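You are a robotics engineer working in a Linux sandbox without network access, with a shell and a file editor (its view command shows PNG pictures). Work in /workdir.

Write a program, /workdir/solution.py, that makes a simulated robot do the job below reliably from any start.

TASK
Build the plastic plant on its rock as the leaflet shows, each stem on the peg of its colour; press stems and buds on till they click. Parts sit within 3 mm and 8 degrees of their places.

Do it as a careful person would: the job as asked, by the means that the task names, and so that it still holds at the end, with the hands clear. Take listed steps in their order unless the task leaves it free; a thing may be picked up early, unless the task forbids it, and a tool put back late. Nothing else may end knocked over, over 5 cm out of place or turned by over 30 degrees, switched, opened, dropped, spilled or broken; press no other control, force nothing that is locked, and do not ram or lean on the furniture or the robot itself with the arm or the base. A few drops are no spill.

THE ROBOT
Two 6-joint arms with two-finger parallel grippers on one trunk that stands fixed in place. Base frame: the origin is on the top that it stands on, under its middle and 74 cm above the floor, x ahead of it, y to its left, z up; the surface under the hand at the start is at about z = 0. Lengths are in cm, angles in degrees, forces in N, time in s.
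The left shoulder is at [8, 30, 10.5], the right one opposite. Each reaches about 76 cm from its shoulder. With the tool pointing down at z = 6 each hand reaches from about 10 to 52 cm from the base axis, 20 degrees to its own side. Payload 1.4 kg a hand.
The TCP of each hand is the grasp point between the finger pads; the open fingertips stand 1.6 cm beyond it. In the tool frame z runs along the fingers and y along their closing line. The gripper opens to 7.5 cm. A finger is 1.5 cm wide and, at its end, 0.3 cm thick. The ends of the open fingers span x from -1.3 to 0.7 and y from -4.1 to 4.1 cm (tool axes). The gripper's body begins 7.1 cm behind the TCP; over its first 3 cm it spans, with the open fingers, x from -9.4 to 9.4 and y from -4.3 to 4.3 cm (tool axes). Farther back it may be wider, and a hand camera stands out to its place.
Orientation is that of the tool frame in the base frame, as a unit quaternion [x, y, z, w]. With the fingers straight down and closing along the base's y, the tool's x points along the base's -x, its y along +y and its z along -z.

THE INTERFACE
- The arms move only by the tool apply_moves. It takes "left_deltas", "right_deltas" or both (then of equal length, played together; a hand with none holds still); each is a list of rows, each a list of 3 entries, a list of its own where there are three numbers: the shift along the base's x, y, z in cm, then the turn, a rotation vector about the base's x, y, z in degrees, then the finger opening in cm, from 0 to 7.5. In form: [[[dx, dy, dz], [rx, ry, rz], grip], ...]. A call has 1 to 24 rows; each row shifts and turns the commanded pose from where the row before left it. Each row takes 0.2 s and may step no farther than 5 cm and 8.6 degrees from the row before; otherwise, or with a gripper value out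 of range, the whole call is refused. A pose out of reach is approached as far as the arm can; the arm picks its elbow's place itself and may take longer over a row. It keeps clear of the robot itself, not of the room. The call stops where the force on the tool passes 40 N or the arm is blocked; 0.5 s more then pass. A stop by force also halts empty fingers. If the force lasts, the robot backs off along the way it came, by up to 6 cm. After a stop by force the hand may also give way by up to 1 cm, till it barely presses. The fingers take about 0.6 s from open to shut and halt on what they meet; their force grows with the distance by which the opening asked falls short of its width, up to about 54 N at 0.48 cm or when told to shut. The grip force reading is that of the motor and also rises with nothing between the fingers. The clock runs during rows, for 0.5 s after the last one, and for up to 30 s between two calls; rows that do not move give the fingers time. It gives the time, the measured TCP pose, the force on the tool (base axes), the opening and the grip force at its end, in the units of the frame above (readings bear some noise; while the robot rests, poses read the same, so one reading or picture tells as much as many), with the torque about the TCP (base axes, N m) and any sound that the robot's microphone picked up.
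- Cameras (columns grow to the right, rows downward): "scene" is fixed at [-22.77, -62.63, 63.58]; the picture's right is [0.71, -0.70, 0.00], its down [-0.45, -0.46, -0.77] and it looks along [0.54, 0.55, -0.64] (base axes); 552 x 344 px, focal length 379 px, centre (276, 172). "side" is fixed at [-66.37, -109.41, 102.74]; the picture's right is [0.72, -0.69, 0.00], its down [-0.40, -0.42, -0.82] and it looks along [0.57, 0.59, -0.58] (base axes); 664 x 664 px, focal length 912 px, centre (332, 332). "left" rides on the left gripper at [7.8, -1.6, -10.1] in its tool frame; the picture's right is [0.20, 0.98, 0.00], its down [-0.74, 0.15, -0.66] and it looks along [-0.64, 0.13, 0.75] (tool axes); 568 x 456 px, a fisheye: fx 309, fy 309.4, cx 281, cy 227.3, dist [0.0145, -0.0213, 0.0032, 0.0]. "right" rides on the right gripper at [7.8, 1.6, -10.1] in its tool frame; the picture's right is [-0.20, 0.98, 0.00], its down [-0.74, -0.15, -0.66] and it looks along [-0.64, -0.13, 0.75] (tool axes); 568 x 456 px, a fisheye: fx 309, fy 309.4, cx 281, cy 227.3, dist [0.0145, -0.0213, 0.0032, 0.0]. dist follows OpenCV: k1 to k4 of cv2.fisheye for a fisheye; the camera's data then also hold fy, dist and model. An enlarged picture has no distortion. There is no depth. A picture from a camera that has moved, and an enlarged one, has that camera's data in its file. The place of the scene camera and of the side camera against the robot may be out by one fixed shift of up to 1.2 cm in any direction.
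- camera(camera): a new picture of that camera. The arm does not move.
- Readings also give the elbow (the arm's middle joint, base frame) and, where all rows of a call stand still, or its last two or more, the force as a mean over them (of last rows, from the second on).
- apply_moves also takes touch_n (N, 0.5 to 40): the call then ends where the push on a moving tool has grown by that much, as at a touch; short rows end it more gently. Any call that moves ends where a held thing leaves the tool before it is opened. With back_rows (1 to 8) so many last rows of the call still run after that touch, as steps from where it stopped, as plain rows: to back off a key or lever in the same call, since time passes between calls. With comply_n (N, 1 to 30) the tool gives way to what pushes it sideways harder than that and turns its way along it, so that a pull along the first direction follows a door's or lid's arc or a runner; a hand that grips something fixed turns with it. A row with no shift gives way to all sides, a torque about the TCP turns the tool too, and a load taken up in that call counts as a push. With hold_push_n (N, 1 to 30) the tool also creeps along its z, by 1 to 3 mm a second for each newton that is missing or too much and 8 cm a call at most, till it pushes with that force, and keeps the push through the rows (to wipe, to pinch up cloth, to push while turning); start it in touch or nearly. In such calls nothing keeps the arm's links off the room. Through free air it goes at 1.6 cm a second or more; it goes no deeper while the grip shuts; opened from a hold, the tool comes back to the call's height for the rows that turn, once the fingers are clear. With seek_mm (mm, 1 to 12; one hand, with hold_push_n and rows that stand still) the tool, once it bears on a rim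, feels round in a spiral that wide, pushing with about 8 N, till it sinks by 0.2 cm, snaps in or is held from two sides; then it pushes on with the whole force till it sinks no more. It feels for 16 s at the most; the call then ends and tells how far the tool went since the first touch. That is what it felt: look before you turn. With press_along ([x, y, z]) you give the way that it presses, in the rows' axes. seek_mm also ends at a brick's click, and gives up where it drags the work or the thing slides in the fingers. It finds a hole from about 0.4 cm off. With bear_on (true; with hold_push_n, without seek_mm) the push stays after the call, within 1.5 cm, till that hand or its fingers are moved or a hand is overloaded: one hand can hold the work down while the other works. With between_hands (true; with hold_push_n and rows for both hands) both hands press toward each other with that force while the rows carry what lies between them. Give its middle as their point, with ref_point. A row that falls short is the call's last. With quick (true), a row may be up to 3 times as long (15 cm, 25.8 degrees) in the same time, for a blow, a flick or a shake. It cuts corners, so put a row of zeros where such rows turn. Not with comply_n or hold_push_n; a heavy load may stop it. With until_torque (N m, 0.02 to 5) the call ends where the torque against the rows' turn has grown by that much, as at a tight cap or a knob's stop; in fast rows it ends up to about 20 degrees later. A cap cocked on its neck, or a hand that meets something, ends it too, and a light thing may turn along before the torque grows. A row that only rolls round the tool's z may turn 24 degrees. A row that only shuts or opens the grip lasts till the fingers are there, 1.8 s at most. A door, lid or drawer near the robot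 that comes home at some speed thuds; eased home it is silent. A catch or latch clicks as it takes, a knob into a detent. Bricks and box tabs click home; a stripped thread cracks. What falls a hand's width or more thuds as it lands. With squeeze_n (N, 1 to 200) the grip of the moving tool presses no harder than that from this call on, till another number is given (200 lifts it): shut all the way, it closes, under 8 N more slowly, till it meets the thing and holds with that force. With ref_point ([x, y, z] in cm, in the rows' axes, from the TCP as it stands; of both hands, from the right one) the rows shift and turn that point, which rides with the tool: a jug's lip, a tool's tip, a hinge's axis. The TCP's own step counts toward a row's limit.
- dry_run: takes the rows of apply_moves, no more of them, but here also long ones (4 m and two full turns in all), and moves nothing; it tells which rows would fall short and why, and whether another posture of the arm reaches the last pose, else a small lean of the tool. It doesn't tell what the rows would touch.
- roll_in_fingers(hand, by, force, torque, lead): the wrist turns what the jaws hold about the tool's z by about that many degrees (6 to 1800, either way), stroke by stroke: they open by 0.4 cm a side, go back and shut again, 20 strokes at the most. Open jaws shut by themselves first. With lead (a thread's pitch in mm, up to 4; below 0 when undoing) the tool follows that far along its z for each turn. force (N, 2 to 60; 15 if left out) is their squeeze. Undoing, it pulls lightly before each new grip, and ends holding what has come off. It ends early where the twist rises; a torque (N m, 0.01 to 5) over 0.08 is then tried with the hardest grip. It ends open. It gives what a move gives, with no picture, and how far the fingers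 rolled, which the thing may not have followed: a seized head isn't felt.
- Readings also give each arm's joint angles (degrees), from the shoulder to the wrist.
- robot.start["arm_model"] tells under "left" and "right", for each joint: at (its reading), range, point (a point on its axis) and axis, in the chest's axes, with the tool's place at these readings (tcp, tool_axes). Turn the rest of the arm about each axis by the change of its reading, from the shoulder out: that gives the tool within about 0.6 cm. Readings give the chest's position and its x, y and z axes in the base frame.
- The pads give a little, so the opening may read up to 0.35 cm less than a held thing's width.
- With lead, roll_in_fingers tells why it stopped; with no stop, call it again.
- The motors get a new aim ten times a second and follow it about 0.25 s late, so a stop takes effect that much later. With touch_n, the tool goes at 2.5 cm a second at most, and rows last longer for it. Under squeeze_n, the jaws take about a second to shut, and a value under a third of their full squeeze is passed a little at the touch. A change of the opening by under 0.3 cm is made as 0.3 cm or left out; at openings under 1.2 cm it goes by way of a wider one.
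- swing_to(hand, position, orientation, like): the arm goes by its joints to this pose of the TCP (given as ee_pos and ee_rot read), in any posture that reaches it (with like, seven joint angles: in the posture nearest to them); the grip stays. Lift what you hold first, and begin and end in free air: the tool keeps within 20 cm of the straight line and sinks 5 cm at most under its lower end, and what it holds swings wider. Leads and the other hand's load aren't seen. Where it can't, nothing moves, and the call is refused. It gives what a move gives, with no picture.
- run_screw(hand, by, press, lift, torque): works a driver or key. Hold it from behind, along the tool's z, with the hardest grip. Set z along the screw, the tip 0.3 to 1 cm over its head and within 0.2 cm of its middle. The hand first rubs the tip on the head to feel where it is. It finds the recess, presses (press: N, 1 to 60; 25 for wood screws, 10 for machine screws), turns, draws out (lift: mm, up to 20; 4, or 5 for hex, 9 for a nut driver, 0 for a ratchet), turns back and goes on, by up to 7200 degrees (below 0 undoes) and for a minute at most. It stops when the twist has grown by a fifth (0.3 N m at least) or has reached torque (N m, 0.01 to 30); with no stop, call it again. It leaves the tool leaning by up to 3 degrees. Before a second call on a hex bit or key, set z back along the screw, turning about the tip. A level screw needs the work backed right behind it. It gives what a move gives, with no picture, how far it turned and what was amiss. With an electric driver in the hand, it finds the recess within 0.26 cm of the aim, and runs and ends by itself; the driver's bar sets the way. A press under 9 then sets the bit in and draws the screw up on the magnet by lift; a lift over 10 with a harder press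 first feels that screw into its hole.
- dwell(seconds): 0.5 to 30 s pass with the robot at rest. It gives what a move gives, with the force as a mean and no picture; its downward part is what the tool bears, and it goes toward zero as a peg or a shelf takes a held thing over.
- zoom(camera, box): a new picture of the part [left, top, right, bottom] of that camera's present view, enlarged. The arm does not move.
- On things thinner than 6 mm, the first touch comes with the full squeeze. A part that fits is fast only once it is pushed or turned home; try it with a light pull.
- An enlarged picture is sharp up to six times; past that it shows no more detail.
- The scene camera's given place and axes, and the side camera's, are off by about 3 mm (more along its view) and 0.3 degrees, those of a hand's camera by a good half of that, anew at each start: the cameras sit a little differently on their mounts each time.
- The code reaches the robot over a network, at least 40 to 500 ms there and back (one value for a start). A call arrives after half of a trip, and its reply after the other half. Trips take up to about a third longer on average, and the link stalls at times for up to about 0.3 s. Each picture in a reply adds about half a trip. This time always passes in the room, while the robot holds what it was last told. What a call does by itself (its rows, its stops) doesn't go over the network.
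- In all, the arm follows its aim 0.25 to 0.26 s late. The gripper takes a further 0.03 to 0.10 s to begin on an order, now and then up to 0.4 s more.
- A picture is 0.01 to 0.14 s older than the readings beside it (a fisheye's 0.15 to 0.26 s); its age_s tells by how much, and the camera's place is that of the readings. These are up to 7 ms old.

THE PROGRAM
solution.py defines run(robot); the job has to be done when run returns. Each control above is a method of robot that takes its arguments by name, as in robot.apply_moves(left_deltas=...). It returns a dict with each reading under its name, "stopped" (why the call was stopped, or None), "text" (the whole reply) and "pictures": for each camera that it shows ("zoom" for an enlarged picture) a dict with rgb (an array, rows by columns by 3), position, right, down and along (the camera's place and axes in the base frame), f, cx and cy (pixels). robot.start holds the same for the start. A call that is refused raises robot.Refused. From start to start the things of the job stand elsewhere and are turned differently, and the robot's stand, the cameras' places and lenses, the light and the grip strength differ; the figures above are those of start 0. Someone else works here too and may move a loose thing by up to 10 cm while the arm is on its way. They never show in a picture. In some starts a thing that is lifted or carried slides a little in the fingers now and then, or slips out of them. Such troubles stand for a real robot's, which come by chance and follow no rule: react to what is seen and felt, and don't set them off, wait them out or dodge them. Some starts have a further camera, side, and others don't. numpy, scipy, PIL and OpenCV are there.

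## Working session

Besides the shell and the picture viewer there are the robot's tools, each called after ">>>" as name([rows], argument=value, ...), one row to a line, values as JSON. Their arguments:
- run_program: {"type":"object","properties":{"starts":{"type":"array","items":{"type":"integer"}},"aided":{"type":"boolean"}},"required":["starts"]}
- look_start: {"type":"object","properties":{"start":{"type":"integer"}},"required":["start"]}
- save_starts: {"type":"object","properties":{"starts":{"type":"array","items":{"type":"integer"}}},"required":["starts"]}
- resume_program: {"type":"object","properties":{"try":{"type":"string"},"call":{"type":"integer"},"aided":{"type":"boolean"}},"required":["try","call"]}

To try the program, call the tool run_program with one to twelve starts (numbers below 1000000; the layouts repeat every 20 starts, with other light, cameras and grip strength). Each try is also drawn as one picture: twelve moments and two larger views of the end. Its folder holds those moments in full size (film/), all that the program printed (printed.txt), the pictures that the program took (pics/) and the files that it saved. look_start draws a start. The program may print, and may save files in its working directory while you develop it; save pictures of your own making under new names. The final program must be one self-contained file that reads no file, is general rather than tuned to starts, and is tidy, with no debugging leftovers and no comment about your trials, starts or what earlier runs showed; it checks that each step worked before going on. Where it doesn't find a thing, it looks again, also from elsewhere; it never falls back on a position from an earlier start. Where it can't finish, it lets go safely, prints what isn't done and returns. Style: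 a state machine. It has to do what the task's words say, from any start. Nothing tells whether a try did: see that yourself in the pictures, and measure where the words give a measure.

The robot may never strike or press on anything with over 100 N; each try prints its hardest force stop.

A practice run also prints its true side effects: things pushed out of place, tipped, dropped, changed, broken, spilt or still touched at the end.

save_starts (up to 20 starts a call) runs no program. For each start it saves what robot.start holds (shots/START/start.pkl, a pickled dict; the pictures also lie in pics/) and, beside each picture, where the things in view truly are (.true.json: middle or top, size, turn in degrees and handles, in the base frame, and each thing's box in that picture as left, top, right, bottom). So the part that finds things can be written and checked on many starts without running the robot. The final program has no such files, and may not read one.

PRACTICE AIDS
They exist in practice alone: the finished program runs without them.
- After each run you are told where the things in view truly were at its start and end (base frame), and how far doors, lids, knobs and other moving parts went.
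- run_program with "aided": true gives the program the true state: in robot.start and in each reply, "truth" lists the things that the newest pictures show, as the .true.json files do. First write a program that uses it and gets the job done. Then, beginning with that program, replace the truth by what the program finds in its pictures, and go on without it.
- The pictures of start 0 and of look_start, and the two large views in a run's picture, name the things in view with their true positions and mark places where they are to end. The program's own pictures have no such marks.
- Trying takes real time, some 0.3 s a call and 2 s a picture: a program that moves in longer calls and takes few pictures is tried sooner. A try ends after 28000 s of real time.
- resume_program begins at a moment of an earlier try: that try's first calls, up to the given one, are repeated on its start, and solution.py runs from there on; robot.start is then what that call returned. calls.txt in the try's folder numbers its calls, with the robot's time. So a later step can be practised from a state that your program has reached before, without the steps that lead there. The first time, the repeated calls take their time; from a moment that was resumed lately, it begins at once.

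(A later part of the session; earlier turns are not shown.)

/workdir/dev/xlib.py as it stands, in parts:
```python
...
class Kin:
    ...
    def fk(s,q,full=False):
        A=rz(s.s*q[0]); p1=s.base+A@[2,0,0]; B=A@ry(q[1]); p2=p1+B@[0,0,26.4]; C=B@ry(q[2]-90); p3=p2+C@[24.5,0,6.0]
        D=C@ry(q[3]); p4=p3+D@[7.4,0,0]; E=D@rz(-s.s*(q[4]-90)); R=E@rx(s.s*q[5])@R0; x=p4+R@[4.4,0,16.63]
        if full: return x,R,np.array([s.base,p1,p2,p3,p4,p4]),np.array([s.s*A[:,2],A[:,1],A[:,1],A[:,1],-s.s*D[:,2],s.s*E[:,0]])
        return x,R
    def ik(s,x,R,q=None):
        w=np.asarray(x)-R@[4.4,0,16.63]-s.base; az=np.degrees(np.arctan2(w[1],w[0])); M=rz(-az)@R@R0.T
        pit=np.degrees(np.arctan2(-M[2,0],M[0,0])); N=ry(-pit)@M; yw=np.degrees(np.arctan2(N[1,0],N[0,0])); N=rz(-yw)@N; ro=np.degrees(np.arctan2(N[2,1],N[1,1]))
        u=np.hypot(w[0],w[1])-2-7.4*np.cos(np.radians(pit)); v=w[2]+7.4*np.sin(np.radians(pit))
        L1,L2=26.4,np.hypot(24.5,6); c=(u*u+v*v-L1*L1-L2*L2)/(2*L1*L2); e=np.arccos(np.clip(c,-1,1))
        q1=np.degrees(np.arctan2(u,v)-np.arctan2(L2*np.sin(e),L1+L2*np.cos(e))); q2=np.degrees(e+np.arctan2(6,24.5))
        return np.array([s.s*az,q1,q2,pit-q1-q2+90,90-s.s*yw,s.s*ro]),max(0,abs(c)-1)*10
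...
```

```bash
cd /workdir; cat > dev/c3.py <<'E'
import sys; sys.path.insert(0,'dev')
from xlib import *
for st in (2,3,24):
    D=pickle.load(open(f'runs/011_start{st}/log.pkl','rb'))
    for h in('left','right'):
        k=Kin(h); E=[e for e in D['log'] if 'qc' in e and e['h']==h]
        qc=np.array([e['qc'] for e in E]); q=np.array([k.ik(e['r'][h+'_ee_pos'],Rot.from_quat(e['r'][h+'_ee_rot']).as_matrix())[0] for e in E])
        d=np.diff(qc,axis=0); b=(qc-q)[1:]; s=''
        for j in range(6):
            p=b[d[:,j]>3,j]; m=b[d[:,j]<-3,j]; s+=f' | {np.median(p):.2f}({p.std():.2f}) {np.median(m):.2f}({m.std():.2f})'
        print(st,h.ljust(5),s)
print(E[3]['r']['text'])
E
python3 dev/c3.py; cat dev/e5.py; cat runs/010_start2/printed.txt | tail -45 | cut -c1-260
```

```text
2 left   | 0.38(0.21) -0.52(0.15) | 0.73(0.31) -0.92(0.16) | 1.09(0.25) -1.10(0.26) | 0.75(0.28) -1.35(0.28) | 0.82(0.25) -0.98(0.24) | 0.86(0.23) -0.69(0.17)
2 right  | 0.38(0.18) -0.46(0.16) | 0.80(0.30) -0.69(0.23) | 0.83(0.24) -1.07(0.31) | 0.69(0.25) -0.85(0.30) | 0.79(0.20) -1.09(0.19) | 0.58(0.20) -0.79(0.54)
3 left   | 0.31(0.11) -0.27(0.11) | 0.72(0.20) -0.85(0.14) | 1.06(0.15) -1.12(0.24) | 0.59(0.29) -0.98(0.18) | 0.89(0.18) -0.87(0.23) | 0.85(0.19) -0.84(0.15)
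3 right  | 0.37(0.19) -0.44(0.14) | 0.98(0.15) -0.84(0.14) | 0.95(0.18) -1.16(0.20) | 0.71(0.20) -1.03(0.28) | 0.96(0.27) -0.97(0.16) | 0.77(0.18) -0.74(0.44)
24 left   | 0.40(0.15) -0.52(0.16) | 0.88(0.22) -0.86(0.25) | 0.92(0.16) -1.15(0.23) | 0.81(0.19) -1.02(0.14) | 0.67(0.18) -0.69(0.20) | 0.89(0.34) -0.87(0.14)
24 right  | 0.22(0.13) -0.52(0.18) | 0.74(0.22) -1.08(0.26) | 0.96(0.26) -1.13(0.18) | 1.00(0.20) -1.09(0.22) | 0.54(0.22) -0.89(0.43) | 0.66(0.15) -0.83(0.73)
t: 135.3
left_ee_pos: [34.01, 28.95, 15.34]
left_ee_rot: [0.013, 0.993, 0.001, 0.12]
left_force: [-0.2, 0.3, -2.6]
left_mean force: [-0.04, -0.3, -1.93]
left_moment: [-0.03, -0.03, -0.05]
left_gripper_width: 7.5
left_grip_force: 0.1
left_joint angles: [2.3, -1.0, 0.0, 98.3, 68.9, 90.5, 0.8]
left_elbow: [7.49, 29.89, 36.91]
right_ee_pos: [26.96, -23.18, 15.86]
right_ee_rot: [-0.405, 0.909, 0.096, 0.025]
right_force: [-2.8, -1.1, -2.9]
right_mean force: [-3.14, -1.63, -2.94]
right_moment: [0.02, -0.06, 0.04]
right_gripper_width: 7.5
right_grip_force: 0.1
right_joint angles: [15.5, -3.9, 0.0, 100.3, 82.4, 78.7, -32.4]
right_elbow: [6.22, -29.89, 36.81]
right joints allow a turn about the tool's z of: [160.0, -90.0]
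chest position: [-0.0, -0.0, 10.5]
chest axes: [[1.0, 0.0, 0.0], [0.0, 1.0, 0.0], [0.0, 0.0, 1.0]]
def run(robot):
    log=[]
    a=A(robot,'left',log); b=A(robot,'right',log)
    a.go([34,29,16]); b.go([34,-29,16])
    a.go([35,18,6],down(-22,30),hold=1); a.show()
    p=a.cam(); X=np.array([36,18.8,2.2]); u=proj(p,X)
    q0=a.qc.copy()
    for j in range(6):
        st=[.6,.7,.7,1,1,1.5][j]
        for k in [3,2,1,0,-1,-2,-3,-2,-1,0,1,2,3,0]:
            q=q0.copy(); q[j]+=k*st
            a.goq(q,n=1,hold=1,tag=f'sweep{j}'); a.zoom(u,75,tag=f'sweep{j}'); log[-1]['qc']=a.qc.copy()
    a.go([34,29,16],down(0,20))
    b.go([30,-44,12],down(-20,20),grip=0)
    for pos,R in [([36,-46],down(-25,30)),([36,-46],down(10,15))]:
        b.go([*pos,5],R); b.go([*pos,2.5],R,hold=1); b.show()
        r=b.go([*pos,0],n=10,touch_n=5); b.show('touch'); print(r['text'])
        for i in range(3): b.go(b.x,n=2); b.show('still')
        for i in range(10): b.go(b.x+[0,0,-.4],n=1,hold=3,tag='press'); b.show('press')
        for i in range(14): b.go(b.x+[0,0,.4],n=1,hold=3,tag='press'); b.show('unpress')
        b.go(b.x+[0,0,5]); b.show('up')
    pickle.dump(log,open('log.pkl','wb'))
left_force: [0.6, 0.1, 0.4]
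left_moment: [-0.03, 0.02, 0.03]
left_gripper_width: 7.49
left_grip_force: 0.0
left_joint angles: [2.9, -7.6, 0.0, 103.5, 63.4, 91.3, 1.6]
left_elbow: [4.51, 30.11, 36.7]
right_ee_pos: [36.1, -46.39, 2.8]
right_ee_rot: [-0.081, 0.988, 0.002, 0.134]
right_force: [-0.4, 0.1, 2.5]
right_moment: [-0.02, 0.08, -0.08]
right_gripper_width: 0.0
right_grip_force: 42.2
right_joint angles: [-28.3, 14.6, 0.0, 109.7, 42.8, 81.5, -36.7]
right_elbow: [13.59, -34.1, 36.1]
right joints allow a turn about the tool's z of: [160.0, -80.0]
chest position: [0.01, 0.0, 10.51]
chest axes: [[1.0, 0.0, 0.0], [0.0, 1.0, 0.0], [0.0, 0.0, 1.0]]
still right t 209.2 [ 36.14 -46.4    2.78] cmd [ 36. -46.   0.] dq [ 0.17  2.72  3.25 -4.78 -0.7  -0.47] F [0.0, -0.2, 2.2] q [-28.3  14.6 109.7  42.6  81.5 -36.7] w 0.0 42.0
still right t 210.4 [ 36.13 -46.39   2.76] cmd [ 36. -46.   0.] dq [ 0.17  2.72  3.15 -4.78 -0.7  -0.47] F [0.5, -0.4, 2.8] q [-28.3  14.6 109.8  42.6  81.5 -36.7] w 0.0 42.4
still right t 211.6 [ 36.12 -46.38   2.75] cmd [ 36. -46.   0.] dq [ 0.17  2.72  3.15 -4.78 -0.7  -0.47] F [0.3, 0.3, 2.6] q [-28.3  14.6 109.8  42.6  81.5 -36.7] w 0.0 42.1
press right t 213.2 [ 36.04 -46.35   2.38] cmd [ 36.  -46.   -0.4] dq [ 0.17  3.02  2.83 -4.75 -0.7  -0.47] F [0.2, -0.8, 2.8] q [-28.3  14.7 110.6  41.7  81.5 -36.7] w 0.0 42.2
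press right t 214.8 [ 35.96 -46.32   2.02] cmd [ 36.  -46.   -0.8] dq [ 0.17  3.23  2.6  -4.83 -0.7  -0.47] F [0.0, -1.1, 2.3] q [-28.3  14.9 111.3  40.9  81.5 -36.7] w 0.0 42.7
press right t 216.5 [ 36.04 -46.33   1.74] cmd [ 36.  -46.   -1.2] dq [ 0.17  3.35  2.85 -5.11 -0.7  -0.47] F [-1.0, -0.3, 4.7] q [-28.3  15.2 111.5  40.3  81.5 -36.7] w 0.0 42.7
press right t 218.1 [ 36.04 -46.34   1.71] cmd [ 36.  -46.   -1.6] dq [ 0.17  3.69  3.29 -5.98 -0.7  -0.47] F [-1.8, -0.8, 8.9] q [-28.3  15.3 111.5  40.3  81.5 -36.7] w 0.0 42.3
press right t 219.7 [ 36.05 -46.34   1.68] cmd [ 36. -46.  -2.] dq [ 0.17  4.14  3.72 -6.76 -0.7  -0.37] F [-0.6, -0.6, 12.4] q [-28.3  15.3 111.5  40.2  81.5 -36.8] w 0.0 41.6
press right t 221.3 [ 36.04 -46.35   1.67] cmd [ 36.  -46.   -2.4] dq [ 0.17  4.6   4.03 -7.63 -0.7  -0.37] F [-0.2, -0.7, 14.3] q [-28.3  15.3 111.6  40.2  81.5 -36.8] w 0.0 42.3
press right t 223.0 [ 36.04 -46.36   1.64] cmd [ 36.  -46.   -2.8] dq [ 0.17  5.07  4.43 -8.4  -0.7  -0.37] F [-1.0, 0.4, 16.9] q [-28.3  15.3 111.6  40.1  81.5 -36.8] w 0.0 42.8
press right t 224.6 [ 36.01 -46.35   1.64] cmd [ 36.  -46.   -3.2] dq [ 0.27  5.56  4.81 -9.28 -0.7  -0.37] F [-2.2, 0.0, 20.5] q [-28.4  15.3 111.6  40.1  81.5 -36.8] w 0.0 42.0
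press right t 226.2 [ 36.   -46.35   1.62] cmd [ 36.  -46.   -3.6] dq [ 0.17  6.26  4.79 -9.74 -0.7  -0.37] F [-3.1, 0.0, 21.9] q [-28.3  15.1 112.   39.7  81.5 -36.8] w 0.0 42.2
press right t 227.8 [ 36.   -46.35   1.6 ] cmd [ 36. -46.  -4.] dq [  0.27   6.87   4.94 -10.31  -0.7   -0.37] F [-3.8, 0.4, 24.5] q [-28.4  15.  112.2  39.4  81.5 -36.8] w 0.0 42.4
unpress right t 229.4 [ 36.   -46.35   1.62] cmd [ 36.  -46.   -3.6] dq [ 0.27  6.36  4.59 -9.44 -0.7  -0.37] F [-3.4, 1.3, 21.2] q [-28.4  15.  112.2  39.4  81.5 -36.8] w 0.0 41.6
unpress right t 231.0 [ 36.   -46.35   1.64] cmd [ 36.  -46.   -3.2] dq [ 0.27  5.96  4.21 -8.68 -0.7  -0.37] F [-3.8, 1.2, 18.2] q [-28.4  14.9 112.2  39.5  81.5 -36.8] w 0.0 42.2
unpress right t 232.7 [ 36.   -46.33   1.67] cmd [ 36.  -46.   -2.8] dq [ 0.17  5.47  3.93 -7.8  -0.7  -0.37] F [-3.4, 0.8, 16.9] q [-28.3  14.9 112.1  39.5  81.5 -36.8] w 0.0 42.5
unpress right t 234.2 [ 36.   -46.33   1.68] cmd [ 36.  -46.   -2.4] dq [ 0.17  5.    3.53 -6.93 -0.7  -0.37] F [-5.4, 1.3, 12.7] q [-28.3  14.9 112.1  39.5  81.5 -36.8] w 0.0 42.0
unpress right t 235.8 [ 36.   -46.34   1.67] cmd [ 36. -46.  -2.] dq [ 0.17  4.54  3.12 -6.16 -0.7  -0.37] F [-3.6, 1.1, 10.7] q [-28.3  14.9 112.1  39.6  81.5 -36.8] w 0.0 42.3
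unpress right t 237.5 [ 36.   -46.34   1.69] cmd [ 36.  -46.   -1.6] dq [ 0.17  4.19  2.69 -5.28 -0.7  -0.37] F [-3.5, 0.6, 8.8] q [-28.3  14.8 112.1  39.6  81.5 -36.8] w 0.0 42.7
unpress right t 239.1 [ 36.01 -46.32   1.71] cmd [ 36.  -46.   -1.2] dq [ 0.17  3.75  2.35 -4.51 -0.7  -0.47] F [-4.0, 0.5, 5.6] q [-28.3  14.8 112.   39.7  81.5 -36.7] w 0.0 42.3
unpress right t 240.8 [ 36.   -46.34   1.75] cmd [ 36.  -46.   -0.8] dq [ 0.17  3.33  1.9  -3.63 -0.7  -0.47] F [-4.4, 0.6, 3.6] q [-28.3  14.8 112.   39.7  81.5 -36.7] w 0.0 42.0
unpress right t 242.4 [ 35.99 -46.35   1.77] cmd [ 36.  -46.   -0.4] dq [ 0.17  2.92  1.43 -2.85 -0.7  -0.37] F [-3.8, 2.6, 1.3] q [-28.3  14.8 112.   39.8  81.5 -36.8] w 0.0 43.0
unpress right t 244.0 [ 35.71 -46.18   1.77] cmd [ 36. -46.  -0.] dq [ 0.17  2.52  1.05 -2.88 -0.7  -0.37] F [-3.9, 1.8, -0.6] q [-28.3  14.8 111.9  40.7  81.5 -36.8] w 0.0 42.1
unpress right t 245.6 [ 35.66 -46.13   2.03] cmd [ 36.  -46.    0.4] dq [ 0.17  2.13  1.16 -3.   -0.7  -0.37] F [-3.8, 1.9, -1.6] q [-28.3  14.8 111.3  41.7  81.5 -36.8] w 0.0 42.1
unpress right t 247.3 [ 35.48 -46.01   2.1 ] cmd [ 36.  -46.    0.8] dq [ 0.07  1.76  0.85 -2.92 -0.7  -0.37] F [-3.1, 1.3, -0.8] q [-28.2  14.8 111.1  42.5  81.5 -36.8] w 0.0 42.5
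unpress right t 248.9 [ 35.63 -46.08   2.51] cmd [ 36.  -46.    1.2] dq [ 0.17  1.4   1.33 -3.04 -0.7  -0.37] F [-2.9, 1.1, -1.4] q [-28.3  14.8 110.1  43.5  81.5 -36.8] w 0.0 42.5
unpress right t 250.5 [ 35.46 -45.98   2.64] cmd [ 36.  -46.    1.6] dq [ 0.07  1.15  1.1  -3.06 -0.7  -0.47] F [-2.1, 0.6, -2.7] q [-28.2  14.7 109.8  44.4  81.5 -36.7] w 0.0 41.9
up right t 251.7 [ 36.22 -46.31   7.39] cmd [ 36.  -46.    6.6] dq [-0.03 -0.21  2.02 -1.51 -0.7  -0.47] F [-1.1, 0.2, -1.8] q [-28.1  12.8 101.1  53.9  81.5 -36.7] w 0.0 42.7
```

```bash
cd /workdir; cat > dev/c4.py <<'E'
import sys; sys.path.insert(0,'dev')
from xlib import *
L=[e for e in pickle.load(open('runs/010_start2/log.pkl','rb')) if e['tag']=='press']; k=Kin('right')
for E in(L[:24],L[24:]):
    T=[];B=[]
    for e in E:
        r=e['r']; q=np.array(r['right_joint angles'])[k.idx]; x,R,P,Ax=k.fk(q,True); F=np.array(r['right_mean force']); M=np.array(r['right_moment'])
        T.append(-(np.cross(Ax,(x-P)/100)@F+Ax@M)); B.append(np.radians(e['qc']-q))
    T=np.array(T);B=np.array(B); print([np.round(np.polyfit(B[:,j],T[:,j],1),1) for j in range(6)], B.std(0)*57)
    for e in E[3:10]: print(e['r']['right_mean force'],e['r']['right_moment'],e['r']['right_ee_pos'])
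E
python3 dev/c4.py
```

```text
[array([71.3,  0. ]), array([81.1, -3.7]), array([84.7, -3.1]), array([-1.7, -0.7]), array([-18.4,   0.1]), array([ 7.6, -0. ])] [0.05 2.05 1.34 2.98 0.07 0.05]
[-3.82, 0.69, 11.25] [0.1, 0.11, 0.09] [36.13, -46.05, 1.75]
[-4.74, 0.93, 15.24] [0.11, 0.18, 0.07] [36.13, -46.05, 1.73]
[-5.83, 1.51, 18.5] [0.11, 0.19, 0.08] [36.12, -46.04, 1.69]
[-7.39, 2.47, 21.1] [0.11, 0.22, 0.08] [36.11, -46.05, 1.67]
[-9.16, 3.51, 24.87] [0.13, 0.2, 0.05] [36.12, -46.06, 1.63]
[-9.55, 4.71, 26.35] [0.1, 0.19, 0.03] [36.0, -46.07, 1.34]
[-11.95, 5.13, 29.44] [0.14, 0.23, 0.06] [36.02, -46.05, 1.29]
[array([55.7,  0.1]), array([92.8, -3.8]), array([91.2, -3.4]), array([-3.6, -0.9]), array([ 6. , -0.1]), array([-7.9, -0.1])] [0.05 1.57 1.31 2.43 0.   0.05]
[-0.75, -0.57, 8.46] [0.08, 0.07, -0.03] [36.04, -46.34, 1.71]
[-1.07, -0.74, 11.66] [0.06, 0.12, 0.0] [36.05, -46.34, 1.68]
[-1.02, -0.79, 14.46] [0.06, 0.14, -0.01] [36.04, -46.35, 1.67]
[-1.75, -0.1, 16.8] [0.09, 0.12, 0.01] [36.04, -46.36, 1.64]
[-1.49, -0.19, 18.96] [0.06, 0.18, 0.0] [36.01, -46.35, 1.64]
[-2.4, 0.0, 21.48] [0.11, 0.2, 0.02] [36.0, -46.35, 1.62]
[-3.21, 0.37, 23.85] [0.13, 0.2, -0.02] [36.0, -46.35, 1.6]/workdir/dev/c4.py:9: RankWarning: Polyfit may be poorly conditioned
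  T=np.array(T);B=np.array(B); print([np.round(np.polyfit(B[:,j],T[:,j],1),1) for j in range(6)], B.std(0)*57)
```

```bash
cd /workdir; mkdir -p src; python3 - <<'E'
import pickle
S=pickle.load(open('shots/2/start.pkl','rb')); print(S['arm_model']['left']); print(S['text'][:1500])
import numpy as np
for s in range(20):
    S=pickle.load(open(f'shots/{s}/start.pkl','rb')); print(s,S['chest position'],S['arm_model']['left']['joints'][0] if 'joints' in S['arm_model']['left'] else '',list(S['pictures']),np.round(S['pictures']['scene']['position']),S['pictures']['left']['f'],S['pictures']['right']['f'])
E
python3 - <<'E'
import sys; sys.path.insert(0,'/workdir/dev')
from v0 import *
ims=[]
for s in (0,6,7,15,3,9,12,19):
    S=pickle.load(open(f'/workdir/shots/{s}/start.pkl','rb')); ims.append(S['pictures']['scene']['rgb'])
cv2.imwrite('/workdir/tmp/m.png',np.vstack([np.hstack(ims[i:i+3]+[ims[0]*0]*(3-len(ims[i:i+3]))) for i in (0,3,6)])[...,::-1])
E
```

```text
{'at': [0.69, 25.15, 0.0, 76.73, 78.54, 89.1, 0.96], 'range': [[-148.0, 173.0], [-88.0, 118.0], [0.0, 0.0], [2.0, 175.0], [-88.0, 88.0], [2.0, 178.0], [-118.0, 118.0]], 'point': [[6.0, 30.0, -4.09], [8.0, 29.97, 0.0], [8.0, 29.97, 0.0], [19.22, 29.84, 23.9], [44.43, 29.54, 24.73], [48.32, 29.49, 17.3], [44.35, 29.49, 13.8]], 'axis': [[0.0, 0.0, -1.0], [0.012, 0.9999, 0.0], [0.0, 0.0, 0.0], [0.012, 0.9999, 0.0], [0.012, 0.9999, 0.0], [0.9999, -0.012, -0.0073], [0.0075, 0.0155, 0.9999]], 'slides': [False, False, False, False, False, False, False], 'tcp': [39.85, 29.26, 0.73], 'tool_axes': [[-1.0, -0.0048, 0.0075], [-0.005, 0.9999, -0.0155], [-0.0075, -0.0155, -0.9999]]}
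t: 0.0
left_ee_pos: [39.85, 29.27, 11.22]
left_ee_rot: [-0.003, 1.0, -0.008, -0.003]
left_force: [-0.4, 0.2, 1.0]
left_moment: [0.01, -0.02, 0.02]
left_gripper_width: 7.49
left_grip_force: 0.1
left_joint angles: [0.7, 25.2, 0.0, 76.7, 78.5, 89.1, 1.0]
left_elbow: [19.19, 29.8, 34.38]
right_ee_pos: [39.82, -29.38, 12.14]
right_ee_rot: [0.003, 1.0, 0.007, -0.009]
right_force: [0.3, -0.6, -0.5]
right_moment: [-0.02, -0.02, 0.0]
right_gripper_width: 7.49
right_grip_force: 0.0
right_joint angles: [0.5, 25.7, 0.0, 73.9, 81.3, 89.2, 0.8]
right_elbow: [19.5, -29.91, 34.29]
chest position: [0.01, 0.0, 10.51]
chest axes: [[1.0, 0.0, 0.0], [0.0, 1.0, 0.0], [0.0, 0.0, 1.0]]
0 [-0.01, 0.0, 10.5]  ['scene', 'right', 'left', 'side'] [-23. -63.  64.] 309.0 309.0
1 [-0.0, -0.0, 10.49]  ['scene', 'right', 'left', 'side'] [ -35. -104.  138.] 309.0 309.0
2 [0.01, 0.0, 10.51]  ['scene', 'right', 'left', 'side'] [-21.  75. 101.] 309.0 309.0
3 [0.0, 0.0, 10.5]  ['scene', 'right', 'left', 'side'] [  1.  74. 110.] 309.0 309.0
4 [0.0, -0.0, 10.5]  ['scene', 'right', 'left', 'side'] [ 1. 58. 77.] 309.0 309.0
5 [-0.0, -0.01, 10.51]  ['scene', 'right', 'left', 'side'] [-36. -84. 145.] 309.0 309.0
6 [0.01, -0.01, 10.49]  ['scene', 'right', 'left', 'side'] [16. 90. 68.] 309.0 309.0
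7 [0.0, 0.01, 10.5]  ['scene', 'right', 'left', 'side'] [-29. -67. 107.] 309.0 309.0
8 [0.0, 0.01, 10.51]  ['scene', 'right', 'left', 'side'] [-1. 52. 82.] 309.0 309.0
9 [-0.01, -0.0, 10.49]  ['scene', 'right', 'left', 'side'] [-10.  62.  67.] 309.0 309.0
10 [0.0, -0.0, 10.5]  ['scene', 'right', 'left', 'side'] [ -67. -101.  103.] 309.0 309.0
11 [0.02, -0.01, 10.5]  ['scene', 'right', 'left', 'side'] [-1. 55. 80.] 309.0 309.0
12 [-0.01, -0.01, 10.49]  ['scene', 'right', 'left', 'side'] [-27.  58. 111.] 309.0 309.0
13 [-0.01, -0.02, 10.49]  ['scene', 'right', 'left', 'side'] [ -64. -108.  108.] 309.0 309.0
14 [-0.0, -0.01, 10.49]  ['scene', 'right', 'left', 'side'] [-29.  76.  95.] 309.0 309.0
15 [-0.0, -0.01, 10.48]  ['scene', 'right', 'left', 'side'] [21. 63. 82.] 309.0 309.0
16 [0.0, -0.0, 10.51]  ['scene', 'right', 'left', 'side'] [-0. 57. 76.] 309.0 309.0
17 [-0.0, 0.01, 10.51]  ['scene', 'right', 'left', 'side'] [-13.  67. 112.] 309.0 309.0
18 [0.01, 0.01, 10.48]  ['scene', 'right', 'left', 'side'] [ -21. -103.  129.] 309.0 309.0
19 [0.01, -0.01, 10.5]  ['scene', 'right', 'left', 'side'] [-28.  81.  91.] 309.0 309.0
```

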